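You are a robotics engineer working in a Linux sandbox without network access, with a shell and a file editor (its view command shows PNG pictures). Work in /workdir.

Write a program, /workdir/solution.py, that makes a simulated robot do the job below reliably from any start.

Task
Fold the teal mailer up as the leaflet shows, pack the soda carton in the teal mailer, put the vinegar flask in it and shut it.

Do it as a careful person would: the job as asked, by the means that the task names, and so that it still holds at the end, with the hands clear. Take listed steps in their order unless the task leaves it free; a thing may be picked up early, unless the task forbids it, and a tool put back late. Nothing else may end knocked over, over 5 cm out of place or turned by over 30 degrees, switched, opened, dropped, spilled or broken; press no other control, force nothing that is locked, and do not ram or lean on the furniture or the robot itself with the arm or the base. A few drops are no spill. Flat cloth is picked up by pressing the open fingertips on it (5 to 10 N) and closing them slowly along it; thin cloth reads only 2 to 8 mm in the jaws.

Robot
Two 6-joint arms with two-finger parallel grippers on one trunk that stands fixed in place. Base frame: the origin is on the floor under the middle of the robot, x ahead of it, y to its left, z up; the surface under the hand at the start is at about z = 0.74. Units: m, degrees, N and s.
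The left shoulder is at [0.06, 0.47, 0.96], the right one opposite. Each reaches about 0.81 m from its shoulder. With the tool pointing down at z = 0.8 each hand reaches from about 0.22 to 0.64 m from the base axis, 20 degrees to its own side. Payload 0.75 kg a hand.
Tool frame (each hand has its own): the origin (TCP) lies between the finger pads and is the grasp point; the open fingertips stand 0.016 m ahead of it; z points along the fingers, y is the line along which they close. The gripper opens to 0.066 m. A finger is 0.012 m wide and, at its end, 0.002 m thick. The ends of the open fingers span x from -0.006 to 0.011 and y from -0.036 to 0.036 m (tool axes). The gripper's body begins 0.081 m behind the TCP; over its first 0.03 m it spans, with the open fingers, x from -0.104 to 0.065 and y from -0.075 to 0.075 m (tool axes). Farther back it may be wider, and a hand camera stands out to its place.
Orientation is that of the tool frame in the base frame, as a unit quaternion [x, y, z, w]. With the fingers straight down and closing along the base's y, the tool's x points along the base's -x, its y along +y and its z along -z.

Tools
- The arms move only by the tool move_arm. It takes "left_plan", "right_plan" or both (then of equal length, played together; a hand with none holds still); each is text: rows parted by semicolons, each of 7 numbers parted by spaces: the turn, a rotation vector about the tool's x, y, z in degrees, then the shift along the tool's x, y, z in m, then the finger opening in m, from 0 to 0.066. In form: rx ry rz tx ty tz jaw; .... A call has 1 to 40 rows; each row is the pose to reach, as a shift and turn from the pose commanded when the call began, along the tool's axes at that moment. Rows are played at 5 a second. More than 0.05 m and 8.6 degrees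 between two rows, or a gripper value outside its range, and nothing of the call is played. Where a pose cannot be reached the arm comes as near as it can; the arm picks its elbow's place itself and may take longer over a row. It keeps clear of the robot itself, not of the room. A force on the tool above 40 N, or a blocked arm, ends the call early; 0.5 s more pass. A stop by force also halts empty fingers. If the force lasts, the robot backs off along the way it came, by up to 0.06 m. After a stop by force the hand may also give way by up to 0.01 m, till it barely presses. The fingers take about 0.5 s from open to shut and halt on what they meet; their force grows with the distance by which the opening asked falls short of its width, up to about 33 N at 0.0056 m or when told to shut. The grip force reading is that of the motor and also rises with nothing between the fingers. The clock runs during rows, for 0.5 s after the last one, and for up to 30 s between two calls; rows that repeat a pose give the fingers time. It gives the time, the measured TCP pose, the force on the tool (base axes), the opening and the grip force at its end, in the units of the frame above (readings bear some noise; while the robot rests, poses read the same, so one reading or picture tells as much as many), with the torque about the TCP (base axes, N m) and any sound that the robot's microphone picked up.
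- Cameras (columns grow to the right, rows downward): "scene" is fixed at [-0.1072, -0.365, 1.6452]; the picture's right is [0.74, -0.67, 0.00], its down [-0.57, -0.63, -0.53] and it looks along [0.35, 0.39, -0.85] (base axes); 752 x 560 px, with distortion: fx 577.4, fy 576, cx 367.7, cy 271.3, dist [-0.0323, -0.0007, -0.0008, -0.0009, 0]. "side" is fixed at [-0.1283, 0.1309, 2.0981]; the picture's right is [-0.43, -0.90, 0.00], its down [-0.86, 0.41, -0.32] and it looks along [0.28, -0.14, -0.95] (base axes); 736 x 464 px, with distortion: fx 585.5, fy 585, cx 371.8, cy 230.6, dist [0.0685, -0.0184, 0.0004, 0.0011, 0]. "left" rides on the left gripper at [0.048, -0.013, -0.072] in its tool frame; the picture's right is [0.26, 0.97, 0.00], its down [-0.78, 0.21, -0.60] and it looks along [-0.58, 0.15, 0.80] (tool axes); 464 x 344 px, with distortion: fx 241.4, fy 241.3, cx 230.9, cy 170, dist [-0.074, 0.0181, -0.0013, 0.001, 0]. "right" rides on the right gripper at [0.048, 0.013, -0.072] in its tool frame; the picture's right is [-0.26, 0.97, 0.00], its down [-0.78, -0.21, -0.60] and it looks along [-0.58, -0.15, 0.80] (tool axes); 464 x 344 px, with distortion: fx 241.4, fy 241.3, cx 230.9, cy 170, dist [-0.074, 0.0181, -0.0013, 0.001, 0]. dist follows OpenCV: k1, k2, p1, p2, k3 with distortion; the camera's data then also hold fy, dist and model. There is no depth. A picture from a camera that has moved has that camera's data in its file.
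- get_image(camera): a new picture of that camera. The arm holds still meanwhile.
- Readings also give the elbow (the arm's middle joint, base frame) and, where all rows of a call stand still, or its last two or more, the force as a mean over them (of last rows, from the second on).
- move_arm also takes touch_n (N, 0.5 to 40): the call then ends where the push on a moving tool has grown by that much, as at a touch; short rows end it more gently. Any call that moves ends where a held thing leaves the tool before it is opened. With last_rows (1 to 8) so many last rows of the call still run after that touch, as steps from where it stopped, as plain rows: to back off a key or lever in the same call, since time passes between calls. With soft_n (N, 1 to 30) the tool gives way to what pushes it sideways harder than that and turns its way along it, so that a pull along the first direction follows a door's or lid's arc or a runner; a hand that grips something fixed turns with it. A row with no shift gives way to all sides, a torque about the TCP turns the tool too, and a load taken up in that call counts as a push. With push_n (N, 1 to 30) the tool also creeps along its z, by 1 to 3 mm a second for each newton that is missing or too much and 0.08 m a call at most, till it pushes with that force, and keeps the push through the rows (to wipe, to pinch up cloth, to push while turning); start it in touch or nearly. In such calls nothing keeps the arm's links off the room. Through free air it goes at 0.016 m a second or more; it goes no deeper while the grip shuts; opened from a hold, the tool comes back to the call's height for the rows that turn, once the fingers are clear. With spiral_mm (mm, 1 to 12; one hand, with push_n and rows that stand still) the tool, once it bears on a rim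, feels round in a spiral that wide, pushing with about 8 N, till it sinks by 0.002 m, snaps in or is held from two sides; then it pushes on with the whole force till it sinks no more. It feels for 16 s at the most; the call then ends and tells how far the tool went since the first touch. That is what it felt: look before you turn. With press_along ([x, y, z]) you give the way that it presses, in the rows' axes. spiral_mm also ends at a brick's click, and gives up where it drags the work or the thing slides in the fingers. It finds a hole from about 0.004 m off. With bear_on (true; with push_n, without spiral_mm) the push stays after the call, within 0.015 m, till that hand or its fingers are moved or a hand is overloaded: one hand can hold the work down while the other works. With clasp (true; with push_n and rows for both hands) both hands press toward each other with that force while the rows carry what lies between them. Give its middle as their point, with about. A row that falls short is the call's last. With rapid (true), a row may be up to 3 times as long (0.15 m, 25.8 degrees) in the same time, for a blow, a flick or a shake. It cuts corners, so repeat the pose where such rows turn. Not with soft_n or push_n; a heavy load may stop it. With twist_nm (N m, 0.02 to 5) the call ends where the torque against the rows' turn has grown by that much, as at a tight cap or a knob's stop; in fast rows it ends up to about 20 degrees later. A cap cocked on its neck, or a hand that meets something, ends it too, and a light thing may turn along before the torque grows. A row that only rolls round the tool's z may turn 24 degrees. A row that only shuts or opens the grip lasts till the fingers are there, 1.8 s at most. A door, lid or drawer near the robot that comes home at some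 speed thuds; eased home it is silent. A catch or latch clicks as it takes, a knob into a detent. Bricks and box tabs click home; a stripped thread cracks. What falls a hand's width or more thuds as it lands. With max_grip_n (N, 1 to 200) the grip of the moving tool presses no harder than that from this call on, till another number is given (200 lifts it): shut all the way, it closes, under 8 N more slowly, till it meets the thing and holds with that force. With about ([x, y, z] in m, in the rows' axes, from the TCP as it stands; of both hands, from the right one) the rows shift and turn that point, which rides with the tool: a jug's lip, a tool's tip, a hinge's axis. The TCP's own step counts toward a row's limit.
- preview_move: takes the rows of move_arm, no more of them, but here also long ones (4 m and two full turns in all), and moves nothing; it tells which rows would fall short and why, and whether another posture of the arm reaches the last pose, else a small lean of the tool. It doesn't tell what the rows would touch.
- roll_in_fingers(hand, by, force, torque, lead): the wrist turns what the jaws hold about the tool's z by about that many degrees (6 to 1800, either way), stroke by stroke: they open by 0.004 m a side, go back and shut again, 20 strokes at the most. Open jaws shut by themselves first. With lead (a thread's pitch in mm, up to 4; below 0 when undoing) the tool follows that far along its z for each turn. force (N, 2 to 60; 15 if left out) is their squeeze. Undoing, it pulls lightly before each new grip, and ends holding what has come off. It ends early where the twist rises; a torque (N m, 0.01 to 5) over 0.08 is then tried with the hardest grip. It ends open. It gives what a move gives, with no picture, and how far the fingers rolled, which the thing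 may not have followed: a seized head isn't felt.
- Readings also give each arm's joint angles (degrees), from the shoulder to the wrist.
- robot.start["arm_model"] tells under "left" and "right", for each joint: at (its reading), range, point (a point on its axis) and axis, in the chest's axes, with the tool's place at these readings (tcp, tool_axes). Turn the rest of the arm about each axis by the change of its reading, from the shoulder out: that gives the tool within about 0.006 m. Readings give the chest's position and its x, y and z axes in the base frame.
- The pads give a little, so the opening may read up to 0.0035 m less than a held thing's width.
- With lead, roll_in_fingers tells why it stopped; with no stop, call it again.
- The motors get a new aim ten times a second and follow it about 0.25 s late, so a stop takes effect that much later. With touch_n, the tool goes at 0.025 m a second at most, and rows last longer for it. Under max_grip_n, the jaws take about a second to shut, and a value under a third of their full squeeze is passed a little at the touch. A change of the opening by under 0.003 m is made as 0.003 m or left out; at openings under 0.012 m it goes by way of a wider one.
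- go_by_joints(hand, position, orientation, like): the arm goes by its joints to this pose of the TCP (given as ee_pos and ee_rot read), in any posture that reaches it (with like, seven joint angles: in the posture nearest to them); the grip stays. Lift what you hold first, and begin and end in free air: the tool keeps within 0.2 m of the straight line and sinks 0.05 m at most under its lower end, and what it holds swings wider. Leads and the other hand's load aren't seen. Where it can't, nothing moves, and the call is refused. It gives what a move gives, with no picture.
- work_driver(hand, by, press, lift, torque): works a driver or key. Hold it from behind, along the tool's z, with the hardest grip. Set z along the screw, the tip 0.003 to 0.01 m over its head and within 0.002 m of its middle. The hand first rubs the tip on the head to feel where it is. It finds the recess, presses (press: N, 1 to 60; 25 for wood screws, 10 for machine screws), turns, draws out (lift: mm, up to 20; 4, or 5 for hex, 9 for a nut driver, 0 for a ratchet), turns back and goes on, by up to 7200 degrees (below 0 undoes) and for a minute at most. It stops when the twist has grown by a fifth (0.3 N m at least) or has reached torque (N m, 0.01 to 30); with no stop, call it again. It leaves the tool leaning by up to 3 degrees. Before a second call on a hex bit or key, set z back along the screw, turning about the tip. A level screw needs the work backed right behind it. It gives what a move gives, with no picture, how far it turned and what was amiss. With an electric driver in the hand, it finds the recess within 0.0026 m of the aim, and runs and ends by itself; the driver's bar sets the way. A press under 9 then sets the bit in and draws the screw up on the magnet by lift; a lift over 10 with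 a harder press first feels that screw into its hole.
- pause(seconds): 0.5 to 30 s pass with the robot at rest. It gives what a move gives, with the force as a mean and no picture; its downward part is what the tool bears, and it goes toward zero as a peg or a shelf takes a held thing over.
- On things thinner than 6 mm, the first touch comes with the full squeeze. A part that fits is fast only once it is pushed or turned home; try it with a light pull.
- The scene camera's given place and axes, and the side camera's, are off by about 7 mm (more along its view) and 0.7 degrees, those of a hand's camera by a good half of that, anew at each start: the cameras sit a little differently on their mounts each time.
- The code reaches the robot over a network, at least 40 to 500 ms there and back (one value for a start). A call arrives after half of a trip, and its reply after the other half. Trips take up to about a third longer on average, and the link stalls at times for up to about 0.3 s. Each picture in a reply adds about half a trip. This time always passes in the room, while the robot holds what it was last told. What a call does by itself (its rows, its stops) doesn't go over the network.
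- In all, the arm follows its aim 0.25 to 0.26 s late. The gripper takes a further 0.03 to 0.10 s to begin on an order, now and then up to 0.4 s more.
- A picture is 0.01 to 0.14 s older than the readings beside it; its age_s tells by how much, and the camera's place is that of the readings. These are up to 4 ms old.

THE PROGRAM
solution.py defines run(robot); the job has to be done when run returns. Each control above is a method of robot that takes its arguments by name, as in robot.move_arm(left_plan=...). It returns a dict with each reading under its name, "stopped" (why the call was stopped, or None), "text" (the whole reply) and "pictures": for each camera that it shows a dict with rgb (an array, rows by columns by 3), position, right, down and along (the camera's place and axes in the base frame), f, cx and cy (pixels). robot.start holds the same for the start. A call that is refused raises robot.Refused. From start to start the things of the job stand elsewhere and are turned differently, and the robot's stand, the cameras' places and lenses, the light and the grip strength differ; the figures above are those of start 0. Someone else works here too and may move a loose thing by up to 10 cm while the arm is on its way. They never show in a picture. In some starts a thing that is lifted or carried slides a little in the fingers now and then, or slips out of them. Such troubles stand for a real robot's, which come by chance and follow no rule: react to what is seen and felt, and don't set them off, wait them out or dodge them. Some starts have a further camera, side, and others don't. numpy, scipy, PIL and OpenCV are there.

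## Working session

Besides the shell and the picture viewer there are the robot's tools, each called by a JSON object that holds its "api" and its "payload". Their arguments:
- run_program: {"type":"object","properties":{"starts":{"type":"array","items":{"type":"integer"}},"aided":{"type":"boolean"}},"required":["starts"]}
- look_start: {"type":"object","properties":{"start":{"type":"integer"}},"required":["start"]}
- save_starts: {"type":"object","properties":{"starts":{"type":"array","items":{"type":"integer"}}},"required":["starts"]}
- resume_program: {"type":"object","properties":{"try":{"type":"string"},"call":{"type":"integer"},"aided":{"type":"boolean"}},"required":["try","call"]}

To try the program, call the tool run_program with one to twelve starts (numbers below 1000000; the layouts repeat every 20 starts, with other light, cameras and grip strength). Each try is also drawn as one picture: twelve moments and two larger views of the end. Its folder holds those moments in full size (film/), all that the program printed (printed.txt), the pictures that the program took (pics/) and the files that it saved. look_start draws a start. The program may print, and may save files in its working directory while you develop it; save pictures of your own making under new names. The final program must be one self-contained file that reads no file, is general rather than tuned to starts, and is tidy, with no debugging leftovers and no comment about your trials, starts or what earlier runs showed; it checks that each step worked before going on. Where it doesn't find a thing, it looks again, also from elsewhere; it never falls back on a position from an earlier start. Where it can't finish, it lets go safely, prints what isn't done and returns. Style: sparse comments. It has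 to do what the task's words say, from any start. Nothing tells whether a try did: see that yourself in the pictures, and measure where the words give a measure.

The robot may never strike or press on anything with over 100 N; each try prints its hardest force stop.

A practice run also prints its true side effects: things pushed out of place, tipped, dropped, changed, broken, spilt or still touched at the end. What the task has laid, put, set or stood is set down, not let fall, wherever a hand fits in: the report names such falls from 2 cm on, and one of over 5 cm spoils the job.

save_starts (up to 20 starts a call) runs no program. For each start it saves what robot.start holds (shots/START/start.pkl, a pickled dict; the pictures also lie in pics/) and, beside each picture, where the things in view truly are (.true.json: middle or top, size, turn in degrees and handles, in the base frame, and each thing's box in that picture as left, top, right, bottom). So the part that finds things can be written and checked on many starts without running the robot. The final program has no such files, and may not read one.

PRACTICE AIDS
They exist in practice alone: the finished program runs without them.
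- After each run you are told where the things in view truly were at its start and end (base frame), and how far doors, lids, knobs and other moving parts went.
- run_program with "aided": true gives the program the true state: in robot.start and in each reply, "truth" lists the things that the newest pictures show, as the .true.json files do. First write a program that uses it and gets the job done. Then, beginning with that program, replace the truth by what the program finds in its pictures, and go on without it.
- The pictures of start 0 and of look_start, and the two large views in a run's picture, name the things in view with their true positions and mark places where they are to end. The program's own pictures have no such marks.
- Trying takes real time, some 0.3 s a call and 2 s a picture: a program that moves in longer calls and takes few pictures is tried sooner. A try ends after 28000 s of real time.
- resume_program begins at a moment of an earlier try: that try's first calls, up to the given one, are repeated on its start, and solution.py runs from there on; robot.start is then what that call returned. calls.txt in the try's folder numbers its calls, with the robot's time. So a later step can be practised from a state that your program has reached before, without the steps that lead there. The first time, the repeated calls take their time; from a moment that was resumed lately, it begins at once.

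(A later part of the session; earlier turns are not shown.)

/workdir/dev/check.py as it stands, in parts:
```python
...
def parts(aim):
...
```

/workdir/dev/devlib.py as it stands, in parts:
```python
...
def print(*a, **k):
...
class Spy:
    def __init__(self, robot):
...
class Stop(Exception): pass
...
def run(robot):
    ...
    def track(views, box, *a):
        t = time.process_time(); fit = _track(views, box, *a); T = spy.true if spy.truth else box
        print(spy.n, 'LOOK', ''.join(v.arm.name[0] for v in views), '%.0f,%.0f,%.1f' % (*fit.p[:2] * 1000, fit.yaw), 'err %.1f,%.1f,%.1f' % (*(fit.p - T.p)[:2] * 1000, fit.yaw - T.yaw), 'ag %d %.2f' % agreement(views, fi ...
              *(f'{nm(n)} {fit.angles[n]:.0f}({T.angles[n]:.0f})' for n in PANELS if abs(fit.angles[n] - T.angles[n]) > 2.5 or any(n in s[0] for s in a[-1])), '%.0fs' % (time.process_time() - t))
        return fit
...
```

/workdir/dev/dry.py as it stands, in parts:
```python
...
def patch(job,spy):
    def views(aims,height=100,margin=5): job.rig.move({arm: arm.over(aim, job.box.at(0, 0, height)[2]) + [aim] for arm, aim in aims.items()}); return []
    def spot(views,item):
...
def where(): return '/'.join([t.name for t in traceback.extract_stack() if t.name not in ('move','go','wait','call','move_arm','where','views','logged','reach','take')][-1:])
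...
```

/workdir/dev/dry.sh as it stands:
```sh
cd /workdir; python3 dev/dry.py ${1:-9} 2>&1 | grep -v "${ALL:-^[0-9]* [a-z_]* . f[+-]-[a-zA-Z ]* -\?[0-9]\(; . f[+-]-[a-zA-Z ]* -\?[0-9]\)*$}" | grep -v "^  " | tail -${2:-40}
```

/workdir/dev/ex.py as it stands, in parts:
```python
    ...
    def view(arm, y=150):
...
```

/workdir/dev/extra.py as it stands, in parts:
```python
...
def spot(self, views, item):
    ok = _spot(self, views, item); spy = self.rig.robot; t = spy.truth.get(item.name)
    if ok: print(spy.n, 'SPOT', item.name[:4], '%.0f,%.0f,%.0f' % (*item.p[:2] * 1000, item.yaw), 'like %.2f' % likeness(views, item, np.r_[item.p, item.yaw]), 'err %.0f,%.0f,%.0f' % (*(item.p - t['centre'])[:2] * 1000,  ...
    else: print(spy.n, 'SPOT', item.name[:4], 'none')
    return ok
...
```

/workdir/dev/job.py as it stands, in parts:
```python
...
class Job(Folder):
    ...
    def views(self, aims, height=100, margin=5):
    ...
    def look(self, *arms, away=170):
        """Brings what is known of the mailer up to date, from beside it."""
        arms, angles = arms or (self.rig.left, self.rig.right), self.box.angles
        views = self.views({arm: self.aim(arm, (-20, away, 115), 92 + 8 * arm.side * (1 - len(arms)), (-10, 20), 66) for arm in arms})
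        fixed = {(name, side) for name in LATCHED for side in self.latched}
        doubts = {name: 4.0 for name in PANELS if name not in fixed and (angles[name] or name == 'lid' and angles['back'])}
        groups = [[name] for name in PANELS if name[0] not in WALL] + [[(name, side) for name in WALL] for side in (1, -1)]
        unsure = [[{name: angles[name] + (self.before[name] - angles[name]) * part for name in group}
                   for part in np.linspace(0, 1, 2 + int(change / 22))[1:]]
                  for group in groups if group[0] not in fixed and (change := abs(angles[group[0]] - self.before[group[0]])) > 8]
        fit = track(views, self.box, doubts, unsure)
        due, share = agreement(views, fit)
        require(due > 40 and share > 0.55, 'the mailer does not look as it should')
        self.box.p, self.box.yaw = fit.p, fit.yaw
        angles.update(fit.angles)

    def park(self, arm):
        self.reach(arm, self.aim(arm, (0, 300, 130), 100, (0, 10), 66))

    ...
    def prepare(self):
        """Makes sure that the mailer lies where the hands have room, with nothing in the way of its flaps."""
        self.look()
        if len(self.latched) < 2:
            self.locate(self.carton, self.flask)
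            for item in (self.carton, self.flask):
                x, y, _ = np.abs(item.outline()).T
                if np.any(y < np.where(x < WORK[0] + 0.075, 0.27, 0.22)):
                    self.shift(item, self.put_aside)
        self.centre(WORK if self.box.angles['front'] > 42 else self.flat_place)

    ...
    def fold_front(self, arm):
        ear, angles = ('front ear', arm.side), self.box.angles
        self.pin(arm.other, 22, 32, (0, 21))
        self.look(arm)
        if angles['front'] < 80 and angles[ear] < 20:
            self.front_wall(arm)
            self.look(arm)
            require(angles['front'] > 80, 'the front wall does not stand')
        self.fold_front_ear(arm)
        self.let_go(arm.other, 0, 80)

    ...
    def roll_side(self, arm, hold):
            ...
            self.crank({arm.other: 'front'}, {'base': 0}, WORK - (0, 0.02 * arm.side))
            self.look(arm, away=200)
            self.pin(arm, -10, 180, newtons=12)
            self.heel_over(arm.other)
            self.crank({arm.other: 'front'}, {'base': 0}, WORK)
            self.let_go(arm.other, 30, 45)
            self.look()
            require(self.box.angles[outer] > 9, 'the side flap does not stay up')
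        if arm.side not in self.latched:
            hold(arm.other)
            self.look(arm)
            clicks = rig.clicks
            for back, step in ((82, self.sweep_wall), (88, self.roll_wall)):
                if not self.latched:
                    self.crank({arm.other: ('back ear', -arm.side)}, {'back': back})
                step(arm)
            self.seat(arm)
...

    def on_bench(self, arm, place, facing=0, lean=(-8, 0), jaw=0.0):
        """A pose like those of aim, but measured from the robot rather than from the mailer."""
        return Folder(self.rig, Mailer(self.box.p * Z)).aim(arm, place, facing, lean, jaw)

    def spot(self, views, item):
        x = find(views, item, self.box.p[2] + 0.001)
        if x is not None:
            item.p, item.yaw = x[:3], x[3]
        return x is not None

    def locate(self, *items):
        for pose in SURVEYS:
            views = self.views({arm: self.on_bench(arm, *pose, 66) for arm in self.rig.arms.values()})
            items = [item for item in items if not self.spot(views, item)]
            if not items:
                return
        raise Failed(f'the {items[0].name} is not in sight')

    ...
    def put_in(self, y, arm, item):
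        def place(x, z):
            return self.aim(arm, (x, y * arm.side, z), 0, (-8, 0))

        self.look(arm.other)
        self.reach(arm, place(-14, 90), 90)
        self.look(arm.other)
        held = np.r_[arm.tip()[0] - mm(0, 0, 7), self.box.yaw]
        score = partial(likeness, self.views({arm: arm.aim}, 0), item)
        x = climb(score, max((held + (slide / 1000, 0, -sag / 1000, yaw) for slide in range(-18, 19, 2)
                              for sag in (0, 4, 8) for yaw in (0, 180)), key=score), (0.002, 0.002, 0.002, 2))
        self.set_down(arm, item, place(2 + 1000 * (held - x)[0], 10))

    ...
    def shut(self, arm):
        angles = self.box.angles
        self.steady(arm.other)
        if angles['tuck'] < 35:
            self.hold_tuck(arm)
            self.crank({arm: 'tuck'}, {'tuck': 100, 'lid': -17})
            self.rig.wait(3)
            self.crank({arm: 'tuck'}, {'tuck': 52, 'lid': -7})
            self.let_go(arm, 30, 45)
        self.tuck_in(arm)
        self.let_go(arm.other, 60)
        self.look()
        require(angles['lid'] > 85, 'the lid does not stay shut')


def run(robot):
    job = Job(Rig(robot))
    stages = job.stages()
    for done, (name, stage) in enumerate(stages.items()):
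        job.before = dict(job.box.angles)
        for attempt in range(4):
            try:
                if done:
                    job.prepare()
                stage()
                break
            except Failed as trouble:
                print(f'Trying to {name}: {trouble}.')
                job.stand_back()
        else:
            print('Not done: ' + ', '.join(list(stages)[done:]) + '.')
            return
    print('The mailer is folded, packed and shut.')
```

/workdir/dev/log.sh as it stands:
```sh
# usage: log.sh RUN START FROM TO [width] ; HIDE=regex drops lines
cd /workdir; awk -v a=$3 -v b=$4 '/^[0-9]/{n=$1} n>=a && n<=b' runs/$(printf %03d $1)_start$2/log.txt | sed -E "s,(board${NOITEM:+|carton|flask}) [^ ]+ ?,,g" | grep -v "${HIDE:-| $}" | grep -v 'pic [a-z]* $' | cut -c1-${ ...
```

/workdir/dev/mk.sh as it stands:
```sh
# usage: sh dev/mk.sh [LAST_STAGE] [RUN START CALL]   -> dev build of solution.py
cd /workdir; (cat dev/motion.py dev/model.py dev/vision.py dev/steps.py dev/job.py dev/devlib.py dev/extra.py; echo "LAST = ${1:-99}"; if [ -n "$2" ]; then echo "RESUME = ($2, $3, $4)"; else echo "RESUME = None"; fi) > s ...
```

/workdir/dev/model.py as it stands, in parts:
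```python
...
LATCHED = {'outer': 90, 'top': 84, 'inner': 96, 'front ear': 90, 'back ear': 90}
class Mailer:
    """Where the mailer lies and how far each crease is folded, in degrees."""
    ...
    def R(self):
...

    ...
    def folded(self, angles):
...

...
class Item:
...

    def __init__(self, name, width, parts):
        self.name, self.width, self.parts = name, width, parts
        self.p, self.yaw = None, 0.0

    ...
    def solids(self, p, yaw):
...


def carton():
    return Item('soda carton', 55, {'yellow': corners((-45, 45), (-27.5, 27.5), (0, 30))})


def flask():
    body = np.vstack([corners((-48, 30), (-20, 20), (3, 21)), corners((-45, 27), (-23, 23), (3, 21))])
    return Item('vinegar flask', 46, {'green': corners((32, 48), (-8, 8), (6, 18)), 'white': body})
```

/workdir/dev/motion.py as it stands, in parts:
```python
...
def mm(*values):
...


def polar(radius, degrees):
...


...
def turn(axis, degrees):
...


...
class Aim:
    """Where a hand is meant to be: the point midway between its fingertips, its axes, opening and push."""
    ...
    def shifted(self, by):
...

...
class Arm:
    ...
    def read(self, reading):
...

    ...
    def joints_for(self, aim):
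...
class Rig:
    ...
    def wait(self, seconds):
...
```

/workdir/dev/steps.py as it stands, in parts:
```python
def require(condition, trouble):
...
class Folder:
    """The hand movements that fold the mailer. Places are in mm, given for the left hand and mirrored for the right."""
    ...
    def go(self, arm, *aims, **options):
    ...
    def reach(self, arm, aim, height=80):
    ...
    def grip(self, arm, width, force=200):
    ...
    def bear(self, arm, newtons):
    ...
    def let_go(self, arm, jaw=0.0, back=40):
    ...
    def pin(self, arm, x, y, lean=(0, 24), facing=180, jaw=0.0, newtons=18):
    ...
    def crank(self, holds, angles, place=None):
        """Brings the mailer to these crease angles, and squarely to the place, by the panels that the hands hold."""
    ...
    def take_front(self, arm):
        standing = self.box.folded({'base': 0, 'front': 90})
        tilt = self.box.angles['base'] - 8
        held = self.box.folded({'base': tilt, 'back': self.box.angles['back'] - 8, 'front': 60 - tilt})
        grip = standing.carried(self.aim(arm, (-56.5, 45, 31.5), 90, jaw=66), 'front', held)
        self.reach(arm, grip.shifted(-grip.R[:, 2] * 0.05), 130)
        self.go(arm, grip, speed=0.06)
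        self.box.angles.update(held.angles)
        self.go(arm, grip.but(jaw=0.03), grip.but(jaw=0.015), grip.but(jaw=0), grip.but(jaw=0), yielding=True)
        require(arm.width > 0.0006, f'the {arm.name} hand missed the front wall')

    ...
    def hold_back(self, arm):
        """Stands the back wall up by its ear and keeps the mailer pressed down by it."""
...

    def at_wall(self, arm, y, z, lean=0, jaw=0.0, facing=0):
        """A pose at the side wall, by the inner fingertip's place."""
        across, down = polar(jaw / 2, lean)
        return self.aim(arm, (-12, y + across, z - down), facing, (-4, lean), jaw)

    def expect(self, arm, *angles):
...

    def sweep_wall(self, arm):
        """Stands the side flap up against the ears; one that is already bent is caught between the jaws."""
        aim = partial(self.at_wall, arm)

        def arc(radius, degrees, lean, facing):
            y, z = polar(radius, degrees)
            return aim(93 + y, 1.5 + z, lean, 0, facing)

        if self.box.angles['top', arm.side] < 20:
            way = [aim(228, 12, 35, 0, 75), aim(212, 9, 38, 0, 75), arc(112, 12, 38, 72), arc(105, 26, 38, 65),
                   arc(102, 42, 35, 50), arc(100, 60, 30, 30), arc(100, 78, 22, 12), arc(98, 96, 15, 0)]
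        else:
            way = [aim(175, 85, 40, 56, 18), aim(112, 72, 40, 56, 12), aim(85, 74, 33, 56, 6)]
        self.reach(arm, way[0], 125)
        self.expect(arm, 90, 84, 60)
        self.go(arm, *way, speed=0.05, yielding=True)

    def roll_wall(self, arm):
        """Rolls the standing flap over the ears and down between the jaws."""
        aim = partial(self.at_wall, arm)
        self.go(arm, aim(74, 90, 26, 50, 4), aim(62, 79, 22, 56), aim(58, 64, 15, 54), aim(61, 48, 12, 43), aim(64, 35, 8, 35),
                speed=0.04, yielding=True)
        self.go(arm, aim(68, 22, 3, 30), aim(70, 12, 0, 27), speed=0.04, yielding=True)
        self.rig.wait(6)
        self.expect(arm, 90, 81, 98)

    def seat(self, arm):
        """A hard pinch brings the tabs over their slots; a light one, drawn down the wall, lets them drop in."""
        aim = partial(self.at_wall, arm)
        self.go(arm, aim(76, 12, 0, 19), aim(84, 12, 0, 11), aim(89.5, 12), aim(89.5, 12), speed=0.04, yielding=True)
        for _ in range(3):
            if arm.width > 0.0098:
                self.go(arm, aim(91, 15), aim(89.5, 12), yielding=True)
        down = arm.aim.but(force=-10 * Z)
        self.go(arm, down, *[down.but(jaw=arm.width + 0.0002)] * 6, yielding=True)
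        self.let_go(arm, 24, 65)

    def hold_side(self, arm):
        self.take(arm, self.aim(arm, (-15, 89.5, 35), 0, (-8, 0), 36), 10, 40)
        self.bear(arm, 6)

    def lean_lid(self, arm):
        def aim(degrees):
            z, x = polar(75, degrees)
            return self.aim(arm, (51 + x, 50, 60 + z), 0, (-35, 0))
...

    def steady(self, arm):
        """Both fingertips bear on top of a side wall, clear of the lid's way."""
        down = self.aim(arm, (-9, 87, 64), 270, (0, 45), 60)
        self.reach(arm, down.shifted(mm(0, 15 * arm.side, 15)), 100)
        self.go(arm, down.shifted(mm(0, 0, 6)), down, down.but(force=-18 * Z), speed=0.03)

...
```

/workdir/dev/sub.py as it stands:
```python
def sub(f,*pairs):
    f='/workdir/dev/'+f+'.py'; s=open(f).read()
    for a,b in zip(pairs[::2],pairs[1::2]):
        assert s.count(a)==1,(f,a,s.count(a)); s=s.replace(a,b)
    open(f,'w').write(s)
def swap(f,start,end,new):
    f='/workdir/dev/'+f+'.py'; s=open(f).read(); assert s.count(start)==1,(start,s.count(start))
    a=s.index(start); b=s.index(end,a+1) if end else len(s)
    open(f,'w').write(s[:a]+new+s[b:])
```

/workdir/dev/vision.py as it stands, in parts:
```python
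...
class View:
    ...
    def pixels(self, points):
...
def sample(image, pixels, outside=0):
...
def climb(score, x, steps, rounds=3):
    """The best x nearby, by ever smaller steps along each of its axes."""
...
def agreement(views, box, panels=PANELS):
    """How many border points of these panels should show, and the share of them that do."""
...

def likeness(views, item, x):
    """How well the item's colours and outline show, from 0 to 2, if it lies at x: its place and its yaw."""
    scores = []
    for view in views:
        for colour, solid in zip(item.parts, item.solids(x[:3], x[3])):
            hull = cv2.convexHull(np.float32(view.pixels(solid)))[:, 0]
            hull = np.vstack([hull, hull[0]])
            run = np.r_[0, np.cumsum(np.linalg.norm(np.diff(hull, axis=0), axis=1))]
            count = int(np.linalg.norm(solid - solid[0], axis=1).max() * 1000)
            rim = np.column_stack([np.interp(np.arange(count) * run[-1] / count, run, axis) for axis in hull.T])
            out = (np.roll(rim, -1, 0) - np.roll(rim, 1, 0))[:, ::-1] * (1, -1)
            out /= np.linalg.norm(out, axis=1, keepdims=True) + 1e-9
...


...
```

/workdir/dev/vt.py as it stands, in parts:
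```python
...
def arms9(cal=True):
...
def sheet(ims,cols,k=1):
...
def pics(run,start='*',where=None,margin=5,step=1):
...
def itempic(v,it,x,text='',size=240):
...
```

View /workdir/runs/050_start3/film.png

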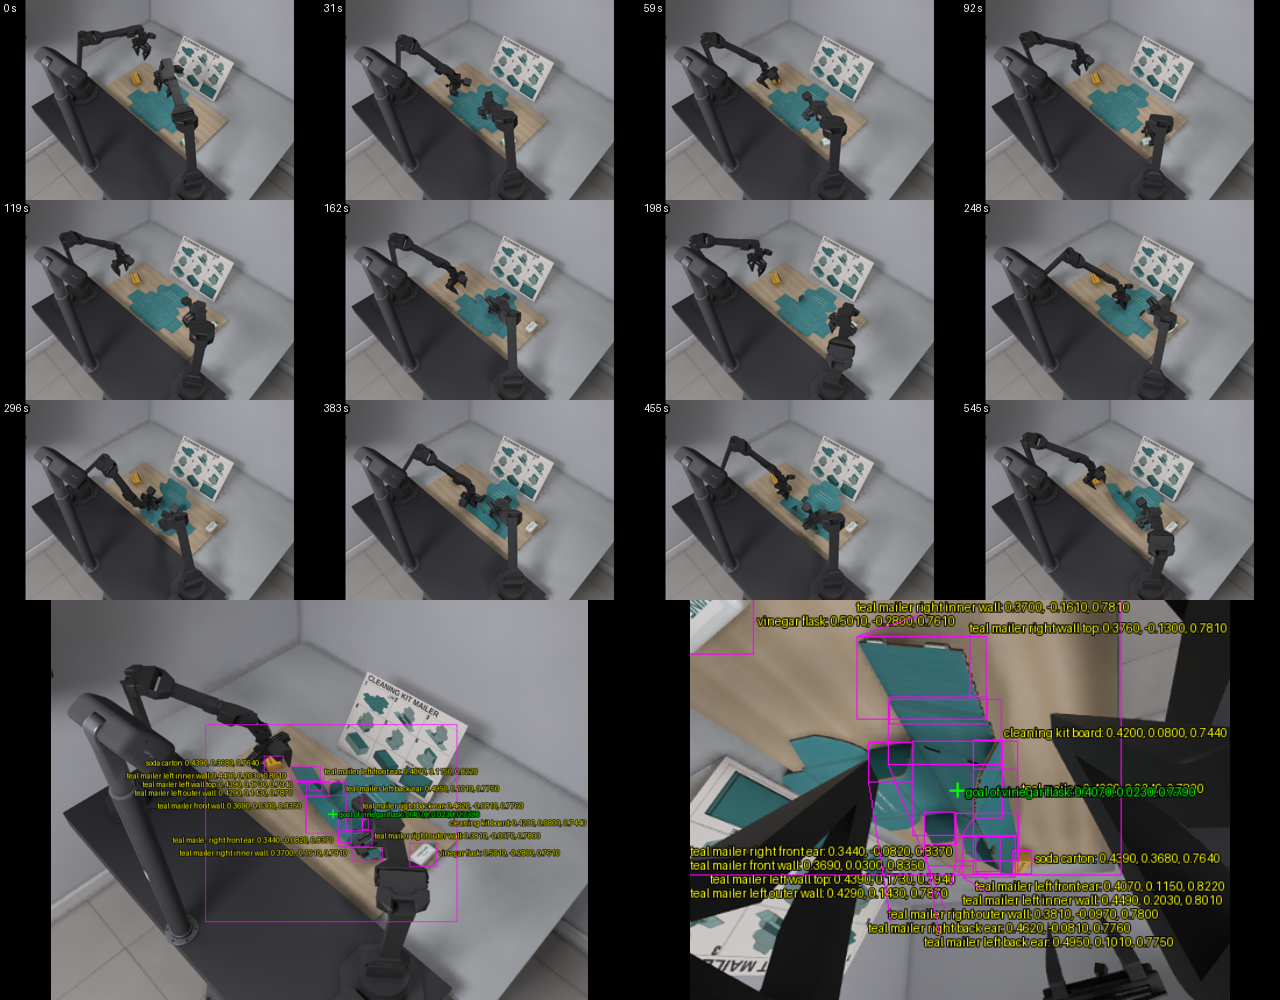

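```bash
cd /workdir; python3 - <<'E'
exec(open('dev/sub.py').read())
swap('vision','def likeness(',None,'''def likeness(view, item, x):
    """How well the item's colours and outline show, from 0 to 2, if it lies at x: its place and its yaw."""
    scores = []
    for colour, solid in zip(item.parts, item.solids(x[:3], x[3])):
        hull = cv2.convexHull(np.float32(view.pixels(solid)))[:, 0]
        hull = np.vstack([hull, hull[0]])
        run = np.r_[0, np.cumsum(np.linalg.norm(np.diff(hull, axis=0), axis=1))]
        count = int(np.linalg.norm(solid - solid[0], axis=1).max() * 1000)
        rim = np.column_stack([np.interp(np.arange(count) * run[-1] / count, run, axis) for axis in hull.T])
        out = (np.roll(rim, -1, 0) - np.roll(rim, 1, 0))[:, ::-1] * (1, -1)
        out /= np.linalg.norm(out, axis=1, keepdims=True) + 1e-9
        rings = np.array([rim - 1.3 * out, rim + 1.3 * out, rim - 3 * out, rim + 3 * out, (rim + rim.mean(0)) / 2])
        step = np.diff(np.log([sample(channel, rings[:2]) + 10 for channel in view.channels]), axis=1)[:, 0]
        edge = np.tanh(3 * np.abs(step.mean(0)) + 12 * step.std(0))
        inside, outside, core = sample(view.colours[colour], rings[2:])
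        seen = sample(view.hidden, rings, 1).max(0) == 0
        scores.append(np.where(seen, edge + (inside + core) / 2 - outside, 0.5))
    return np.concatenate(scores).mean()


def find(view, item, floor):
    """The item's likeliest place and yaw on the floor's level, starting from the patches of its first colour."""
    colour, part = next(iter(item.parts.items()))
    score, middle, guesses = partial(likeness, view, item), part.mean(0), []
    patches = np.uint8(view.colours[colour] > 0.6) & (1 - view.hidden)
    _, _, stats, centres = cv2.connectedComponentsWithStats(cv2.morphologyEx(patches, cv2.MORPH_OPEN, np.ones((3, 3))))
    for k in 1 + np.argsort(-stats[1:, 4])[:4]:
        ray = view.R @ np.linalg.solve(view.K, [*centres[k], 1])
        if ray[2] < -0.25:
            spot = view.p + ray * (floor + middle[2] - view.p[2]) / ray[2]
            guesses += [np.r_[spot - turn(Z, yaw) @ middle, yaw] for yaw in range(0, 360, 8)]
    if not guesses:
        return 0, None
    for _ in range(3):
        x = max((climb(score, x, (0.004, 0.004, 0, 4), 4) for x in sorted(guesses, key=score)[-5:]), key=score)
        guesses = [x + np.r_[turn(Z, x[3]) @ mm(along, across, 0), yaw]
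                   for along in range(-27, 28, 3) for across in range(-12, 13, 3) for yaw in (-3, 0, 3)]
    return score(x), x
''')
E
cat > dev/ft.py <<'E'
exec(open('/workdir/dev/vt.py').read())
import collections
res=collections.defaultdict(list); ims=[]; seen=set()
for v,b in pics(int(sys.argv[1]),sys.argv[2] if len(sys.argv)>2 else '*',('locate','pick','pack')):
    st=v.d['state']
    for it in (carton(),flask()):
        t=st['truth'][it.name]; key=(v.name[:-5],it.name,*np.round(v.p/0.05),*np.round(np.array(t['centre'])/0.05))
        if key in seen: continue
        seen.add(key); s,x=find(v,it,st['box']['p'][2]+0.001)
        vis=(sample(v.hidden,v.pixels(np.vstack(it.solids(np.array([*t['centre'][:2],0.749]),t['yaw']))),1)==0).mean()
        d=None if x is None else np.linalg.norm(x[:2]-t['centre'][:2])*1000
        if x is None and vis==0: continue
        good=x is not None and d<16
        res[it.name[:4],'good' if good else 'BAD'].append('%s:%.2f(v%.1f%s)'%(v.name[9:],s,vis,'' if good or d is None else ' d%d'%d))
        if x is not None and (s<1.5 if good else s>0.9): ims.append(itempic(v,it,x,'%s %.2f %d'%(v.name[9:],s,d)))
for k,r in res.items(): print(k,*sorted(r,key=lambda s:s.split(':')[1],reverse=k[1]=='BAD')[:10],len(r))
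if ims: sheet(ims[:18],6)
E
time python3 dev/ft.py 50
```

```text
('soda', 'good') 18/p235:1.38(v0.5) 3/p039:1.39(v0.8) 18/p038:1.40(v0.6) 1/p039:1.41(v0.9) 1/p038:1.50(v0.8) 18/p113:1.54(v0.9) 18/p035:1.55(v1.0) 3/p038:1.55(v1.0) 18/p039:1.58(v0.9) 18/p367:1.63(v0.8) 17
('vine', 'good') 3/p036:1.00(v0.8) 3/p038:1.16(v1.0) 18/p036:1.22(v0.7) 18/p086:1.22(v1.0) 18/p235:1.29(v1.0) 4/p038:1.29(v1.0) 4/p073:1.29(v1.0) 18/p087:1.40(v1.0) 18/p113:1.42(v1.0) 1/p036:1.43(v0.8) 27
('vine', 'BAD') 1/p038:0.00(v1.0) 3/p039:0.00(v0.5) 18/p039:0.00(v0.3) 3
('soda', 'BAD') 18/p343:1.99(v1.0 d18) 4/p039:1.83(v1.0 d16) 18/p342:1.04(v1.0 d77) 4/p073:0.81(v0.2 d33) 4/p038:0.75(v0.2 d35) 5
real	0m46.621s
user	0m45.313s
sys	0m0.867s
```

View /tmp/a.png

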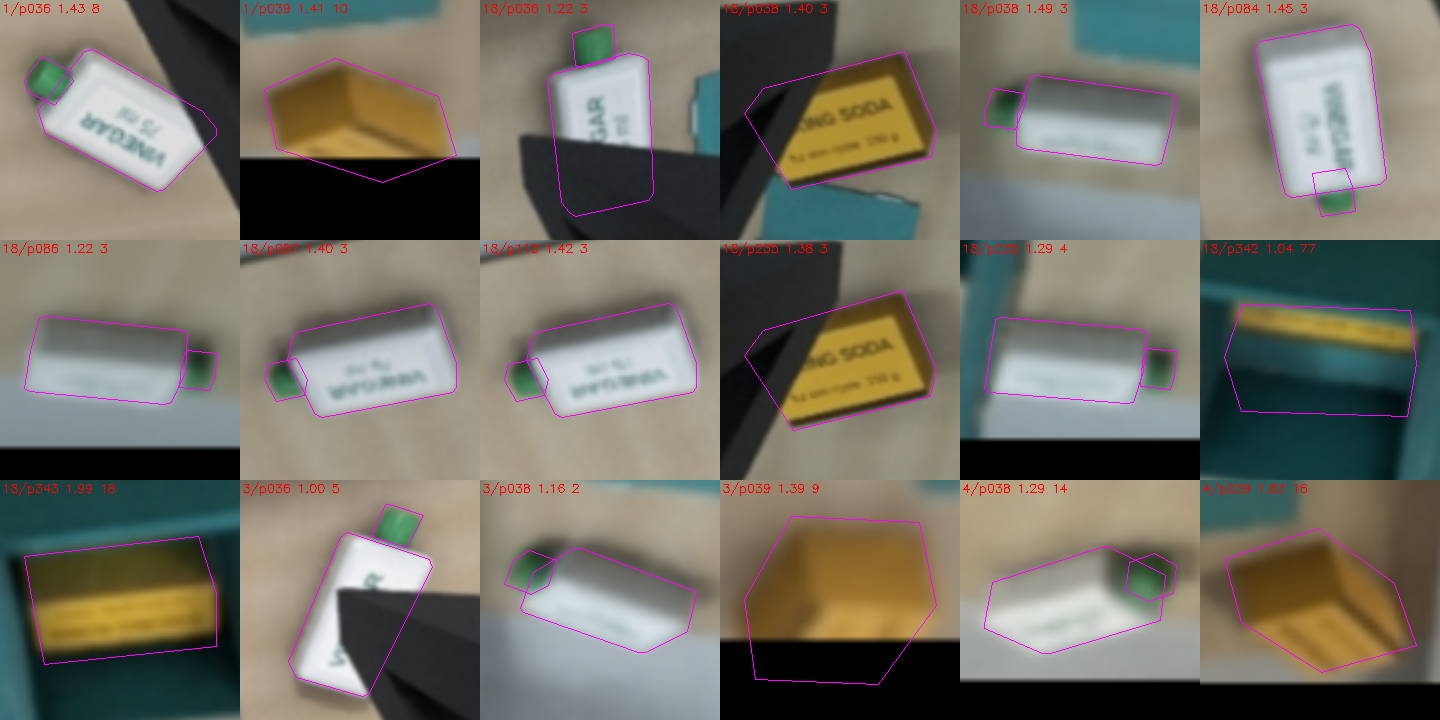

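```bash
cd /workdir; python3 - <<'E'
exec(open('dev/sub.py').read())
sub('model',"""    def __init__(self, name, width, parts):
        self.name, self.width, self.parts = name, width, parts""","""    def __init__(self, name, width, least_likeness, parts):
        self.name, self.width, self.least_likeness, self.parts = name, width, least_likeness, parts""",
"'soda carton', 55,","'soda carton', 55, 1.15,","'vinegar flask', 46,","'vinegar flask', 46, 0.85,")
sub('steps',"'front': 60 - tilt}","'front': 69 - tilt}",
"        self.reach(arm, grip.shifted(-grip.R[:, 2] * 0.05), 130)","        self.reach(arm, grip.shifted(mm(-32, 0, 45)), 130)",
"return self.aim(arm, (-12, y + across, z - down), facing, (-4, lean), jaw)","return self.aim(arm, (-19, y + across, z - down), facing, (-6, lean), jaw, force)",
"def at_wall(self, arm, y, z, lean=0, jaw=0.0, facing=0):","def at_wall(self, arm, y, z, lean=0, jaw=0.0, facing=0, force=(0, 0, 0)):",
"[aim(175, 85, 40, 56, 18), aim(112, 72, 40, 56, 12), aim(85, 74, 33, 56, 6)]","[aim(150, 90, 40, 56, 32), aim(112, 72, 40, 56, 24), aim(85, 74, 33, 40, 14)]",
"""    def steady(self, arm):
        \"\"\"Both fingertips bear on top of a side wall, clear of the lid's way.\"\"\"
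        down = self.aim(arm, (-9, 87, 64), 270""","""    def steady(self, arm, y):
        \"\"\"Both fingertips bear on top of a side wall.\"\"\"
        down = self.aim(arm, (-9, y, 64), 270""")
swap('steps','    def roll_wall(','    def hold_side(','''    def roll_wall(self, arm):
        """Rolls the standing flap over the ears and down between the jaws. A slow push near the top folds the top's crease first."""
        aim = partial(self.at_wall, arm)

        def arc(radius, degrees, lean, facing):
            (c, s), push = polar(1, degrees), 85 / radius
            y = 93 - radius * s + 2 * c
            return aim(y, 60.5 + radius * c + 2 * s, lean, 104 - y, facing, (0, -push * c, -push * s))

        self.go(arm, arc(26, 12, 28, 10), arc(22, 40, 26, 8), arc(20, 65, 22, 4), arc(18, 90, 18, 0), arc(18, 112, 15, 0),
                speed=0.009, yielding=True)
        self.go(arm, arc(27, 125, 12, 0), aim(64, 35, 8, 35), aim(68, 22, 3, 30), aim(70, 12, 0, 27), speed=0.03, yielding=True)
        self.rig.wait(6)
        self.expect(arm, 90, 81, 98)

    def seat(self, arm):
        """A hard pinch brings the tabs over their slots; a light one, drawn down the wall, lets them sink in."""
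        aim = partial(self.at_wall, arm)
        self.go(arm, aim(76, 12, 0, 19), aim(84, 12, 0, 11), aim(89.5, 12), aim(89.5, 12), speed=0.04, yielding=True)
        for _ in range(3):
            if arm.width > 0.0098:
                self.go(arm, aim(91, 15), aim(89.5, 12), yielding=True)
        light = partial(Aim.but, jaw=arm.width + 0.0002)
        self.go(arm, *[light(arm.aim)] * 6, light(aim(89.5, 6), force=-16 * Z), speed=0.0015, yielding=True)
        self.let_go(arm, 24, 65)

''')
sub('job',"self.steady(arm.other)","self.steady(arm.other, 87)",
"""        fit = track(views, self.box, doubts, unsure)
""","""        fit = track(views, self.box, doubts, unsure)
        if not self.latched and angles['back'] > 15 and agreement(views, fit)[1] < 0.85:
            tipped = self.box.folded({'base': angles['back'] * (angles['base'] < 15)})
            fit = max(fit, track(views, tipped, {**doubts, 'base': 4.0}, unsure), key=partial(merit, views))
""",
"""    def park(self, arm):""","""    def level(self):
        \"\"\"Looks with both hands free. The lid's weight tips the mailer backward unless the back wall is steep enough.\"\"\"
        arm, angles = self.rig.left, self.box.angles
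        self.look()
        if angles['front'] > 42 and angles['base'] > 15 or angles['front ear', arm.side] > 45 and angles['back'] < 39:
            angles['base'] = 0
            self.pin(arm.other, -10, 180, newtons=6)
            self.look(arm)
            self.hold_back(arm)
            self.rig.wait(4)
            self.bear(arm, 0)
            self.crank({arm: ('back ear', arm.side)}, {'back': 47})
            self.let_go(arm, 30, 50)
            self.let_go(arm.other)
            self.look()
            require(angles['base'] < 15, 'the mailer does not stay level')

    def park(self, arm):""",
"""        self.look()
        if len(self.latched) < 2:""","""        self.level()
        if len(self.latched) < 2:""",
"""            self.look()
            require(off() < 1.3""","""            self.level()
            require(off() < 1.3""",
"""            self.look()
            require(self.box.angles[outer] > 9""","""            self.level()
            require(self.box.angles[outer] > 9""",
"score = partial(likeness, self.views({arm: arm.aim}, 0), item)","score = partial(likeness, *self.views({arm: arm.aim}, 0), item)")
swap('job','        if arm.side not in self.latched:','    def on_bench(','''        if rig.clicks < 2:
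            hold(arm.other)
            self.look(arm)
            if not self.latched:
                self.crank({arm.other: ('back ear', -arm.side)}, {'back': 82})
            self.sweep_wall(arm)
            self.roll_wall(arm)
            self.seat(arm)
            if rig.clicks < 2:
                self.park(arm)
                self.steady(arm, 84)
                self.let_go(arm, 60, 20)
            self.let_go(arm.other, 30, 60)
        require(rig.clicks >= 2, 'the tabs did not click home')
        self.latched.add(arm.side)
        self.box.angles.update({(name, arm.side): angle for name, angle in LATCHED.items()}, back=88)

''')
swap('job','    def spot(','    def locate(','''    def spot(self, views, item):
        score, x = max((find(view, item, self.box.p[2] + 0.001) for view in views), key=lambda found: found[0])
        if score > item.least_likeness:
            item.p, item.yaw = x[:3], x[3]
        return score > item.least_likeness

''')
sub('job',"        job.before = dict(job.box.angles)\n","        job.before, job.rig.clicks = dict(job.box.angles), 0\n")
sub('extra',"likeness(views, item, np.r_[item.p, item.yaw])","max(likeness(v, item, np.r_[item.p, item.yaw]) for v in views)")
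E
NOITEM=1 HIDE=xx sh dev/log.sh 49 3 190 200 150 | tail -8
```

```text
193 look l -20,170,115 e 0,1,-2 F 7,-7,-3 w 65.7/0 | 
193 look r -20,-170,115 e 1,0,-1 F 6,6,-3 w 65.7/0 | 
195 LOOK lr 376,-31,5.2 err -1.2,-0.9,-0.1 ag 471 0.85 BACK 45(46) Lfe 86(89) Lo 36(36) Lt 39(50) Li 19(7) Rfe 0(-6) 2s
196 reach l 0,300,130 e 0,2,-2 F 7,-5,-3 w 65.7/0 | 
197 reach r -65,0,84 e 0,3,2 F -5,-9,1 w 30.1/0 | 
198 take r -60,0,39 e -1,-1,-1 F 1,1,3 w 30.1/0 | 
199 grip r -60,0,39 e 0,-2,-1 F -2,-3,3 w 1.9/32 | FRONT 85
200 crank r -60,0,39 e 1,0,0 F -4,-12,2 w 1.9/33 | tilt 1 box 366,-8,1.5
```

```bash
cd /workdir; python3 - <<'E'
exec(open('dev/sub.py').read())
sub('job',"{'back': 82}","{'back': 84}",
"        angles.update(fit.angles)\n","        angles.update(fit.angles, base=fit.angles['base'] if fit.angles['base'] > 15 else 0)\n",
"{'base': angles['back'] * (angles['base'] < 15)}","{'base': 0 if angles['base'] else angles['back']}",
"angles['front'] > 42 and angles['base'] > 15 or","angles['front'] > 42 and angles['base'] or",
"require(angles['base'] < 15,","require(not angles['base'],")
E
sh dev/mk.sh; sh dev/dry.sh 7 30; ALL=xx sh dev/dry.sh 7 300 | grep -i "take\|grip\|crank\|bear" | grep "front earL" | head -5
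python3 - <<'E'
import sys; sys.path.insert(0,'/workdir')
exec(open('/workdir/dev/vt.py').read()); exec(open('/workdir/dev/steps.py').read())
A=arms9(False)
for p,yaw in (((.365,0),0),((.345,.02),-6),((.345,.02),6),((.385,-.02),-6)):
    F=Folder(None,Mailer([*p,.749],yaw)); a=A['left']
    print(p,yaw,[int(np.degrees(a.joints_for(F.at_wall(a,*w))[5])) for w in ((150,90,40,56,32),(112,72,40,56,24),(85,74,33,40,14),(88,86,28,16,10),(80,78,26,24,8),(76,70,22,28,4),(76,62,18,28,0),(89,12,0,0,0),(143,88,30,0,30),(114,99,22,0,12),(83,99,15,0,0))])
E
```

```text
94 pin r rail-back earR 8
162 steady l rail-wingL 4; l f+-outerL 2; l f+-topL -1; l f+-innerL -1; l f--outerL 2; l f--topL -1; l f--innerL -1
220 steady r rail-wingR 7; r f+-outerR 2; r f+-topR -1; r f+-innerR -1; r f--outerR 2; r f--topR -1; r f--innerR -1
CRASH TypeError: patch.<locals>.<lambda>() missing 1 required positional argument: 'x' / put_in:1242 / shift:1214 / pack:1252 / logged:1397 / run:1293 / run:141
Traceback (most recent call last):
TypeError: patch.<locals>.<lambda>() missing 1 required positional argument: 'x'
117 crank l f+-front earL -1; l f--front earL -1; l f--back earL -1
172 grip l f+-front earL -1; l f+-topL -1; l f+-innerL -1; l f--front earL -1; l f--outerL -1; l f--topL -1; l f--innerL 2
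206 grip l f+-front earL -1; l f+-topL -1; l f+-innerL -1; l f--front earL -1; l f--outerL -1; l f--topL -1; l f--innerL 2
(0.365, 0) 0 [172, 163, -171, -151, -148, -143, -139, -120, -147, -135, -132]
(0.345, 0.02) -6 [170, 160, 177, -164, -161, -155, -151, -126, -157, -148, -142]
(0.345, 0.02) 6 [163, 150, -173, -142, -138, -131, -128, -111, -141, -124, -122]
(0.385, -0.02) -6 [-179, 172, -170, -157, -155, -151, -148, -128, -150, -144, -141]
```

```bash
cd /workdir; python3 - <<'E'
exec(open('dev/sub.py').read())
swap('steps','    def sweep_wall(','    def seat(','''    def on_flap(self, arm, radius, degrees, lean, facing=0):
        """The inner fingertip pushes the side flap, which has turned so far about the wall's top; the outer one backs the wall."""
        (c, s), push = polar(1, degrees), 85 / radius
        y = 93 - radius * s + 2 * c
        return self.at_wall(arm, y, 60.5 + radius * c + 2 * s, lean, 101 - y, facing, (0, -push * c, -push * s))

    def sweep_wall(self, arm):
        """Stands the side flap up against the ears and bends it over them, slowly, so that only its first crease gives."""
        aim, push = partial(self.at_wall, arm), partial(self.on_flap, arm)

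        def arc(radius, degrees, lean, facing):
            y, z = polar(radius, degrees)
            return aim(93 + y, 1.5 + z, lean, 0, facing)

        if self.box.angles['top', arm.side] < 20:
            way = [aim(228, 12, 35, 0, 75), aim(212, 9, 38, 0, 75), arc(112, 12, 38, 72), arc(105, 26, 38, 65),
                   arc(102, 42, 35, 50), arc(100, 60, 30, 30), arc(100, 78, 22, 12), arc(98, 96, 15, 0)]
            bend = [push(26, 12, 24, 6), push(22, 40, 24, 6), push(20, 65, 22, 4)]
        else:
            way, bend = [aim(175, 76, 28, 66, 40), aim(110, 72, 28, 66, 25), aim(45, 74, 26, 62, 8)], []
        self.reach(arm, way[0], 125)
        self.expect(arm, 90, 84, 60)
        self.go(arm, *way, speed=0.05, yielding=True)
        self.go(arm, *bend, push(18, 90, 18), push(18, 112, 15), speed=0.009, yielding=True)

    def roll_wall(self, arm):
        aim = partial(self.at_wall, arm)
        self.go(arm, self.on_flap(arm, 27, 125, 12), aim(64, 35, 8, 35), aim(68, 22, 3, 30), aim(70, 12, 0, 27),
                speed=0.03, yielding=True)
        self.rig.wait(6)
        self.expect(arm, 90, 81, 98)

''')
swap('job',"        if angles['front'] > 42 and angles['base'] or","    def park(","""        if angles['front'] > 42 and (angles['base'] or angles['back'] < 38):
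            angles['base'] = 0
            self.pin(arm.other, -10, 180, newtons=6)
            if angles['back'] < 38:
                self.look(arm)
                self.hold_back(arm)
                self.rig.wait(4)
                self.bear(arm, 0)
                self.crank({arm: ('back ear', arm.side)}, {'back': 46})
                self.let_go(arm, 30, 50)
            self.let_go(arm.other)
            self.look()
            require(not angles['base'], 'the mailer does not stay level')

""")
sub('dry',"for arm, aim in aims.items()}); return []","for arm, aim in aims.items()}); return [0]*len(aims)")
sub('devlib',"''.join(v.arm.name[0] for v in views)","''.join(v.arm.name[0] for v in views if v)")
E
sh dev/mk.sh; sh dev/dry.sh 7 30
python3 - <<'E'
exec(open('/workdir/dev/vt.py').read()); exec(open('/workdir/dev/steps.py').read())
A=arms9(False)
for p,yaw in (((.365,0),0),((.345,.02),-6),((.345,.02),6),((.385,-.02),-6)):
    F=Folder(None,Mailer([*p,.749],yaw)); a=A['left']
    print(p,yaw,[int(np.degrees(a.joints_for(F.at_wall(a,*w))[5])) for w in ((175,76,28,66,40),(110,72,28,66,25),(45,74,26,62,8),(88,86,24,12,6),(80,78,24,21,6),(76,70,22,28,4),(76,62,18,28,0),(89,12,0,0,0),(143,88,30,0,30),(114,99,22,0,12),(83,99,15,0,0))])
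E
```

```text
110 pin r rail-back earR 8; r d405-lid 8; r d405-wingR 7
162 steady l rail-wingL 4; l f+-outerL 2; l f+-topL -1; l f+-innerL -1; l f--outerL 2; l f--topL -1; l f--innerL -1
220 steady r rail-wingR 7; r f+-outerR 2; r f+-topR -1; r f+-innerR -1; r f--outerR 2; r f--topR -1; r f--innerR -1
297 crank left JOINTS q5min 16 q3min 61 margins [115.  34.  48.  37.  55. 105.]
The mailer is folded, packed and shut.
dry ok 1021 s 310 calls
(0.365, 0) 0 [-153, -153, -146, -144, -144, -143, -139, -120, -147, -135, -132]
(0.345, 0.02) -6 [-161, -165, -159, -156, -157, -155, -151, -126, -157, -148, -142]
(0.345, 0.02) 6 [-154, -151, -136, -133, -133, -131, -128, -111, -141, -124, -122]
(0.385, -0.02) -6 [-152, -155, -153, -152, -152, -151, -148, -128, -150, -144, -141]
```

```bash
cd /workdir; python3 - <<'E'
exec(open('dev/sub.py').read())
sub('job',"self.pin(arm.other, 22, 32, (0, 21))","self.pin(arm.other, 20, 32, (-1.5, 20))")
E
sh dev/mk.sh; sh dev/dry.sh 7 30
```

```text
110 pin r rail-back earR 9
114 front_wall l rail-right rail 19; l f+-front 2; l f--front 2
162 steady l rail-wingL 4; l f+-outerL 2; l f+-topL -1; l f+-innerL -1; l f--outerL 2; l f--topL -1; l f--innerL -1
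220 steady r rail-wingR 7; r f+-outerR 2; r f+-topR -1; r f+-innerR -1; r f--outerR 2; r f--topR -1; r f--innerR -1
297 crank left JOINTS q5min 16 q3min 61 margins [115.  34.  48.  37.  55. 105.]
The mailer is folded, packed and shut.
dry ok 1021 s 310 calls
```

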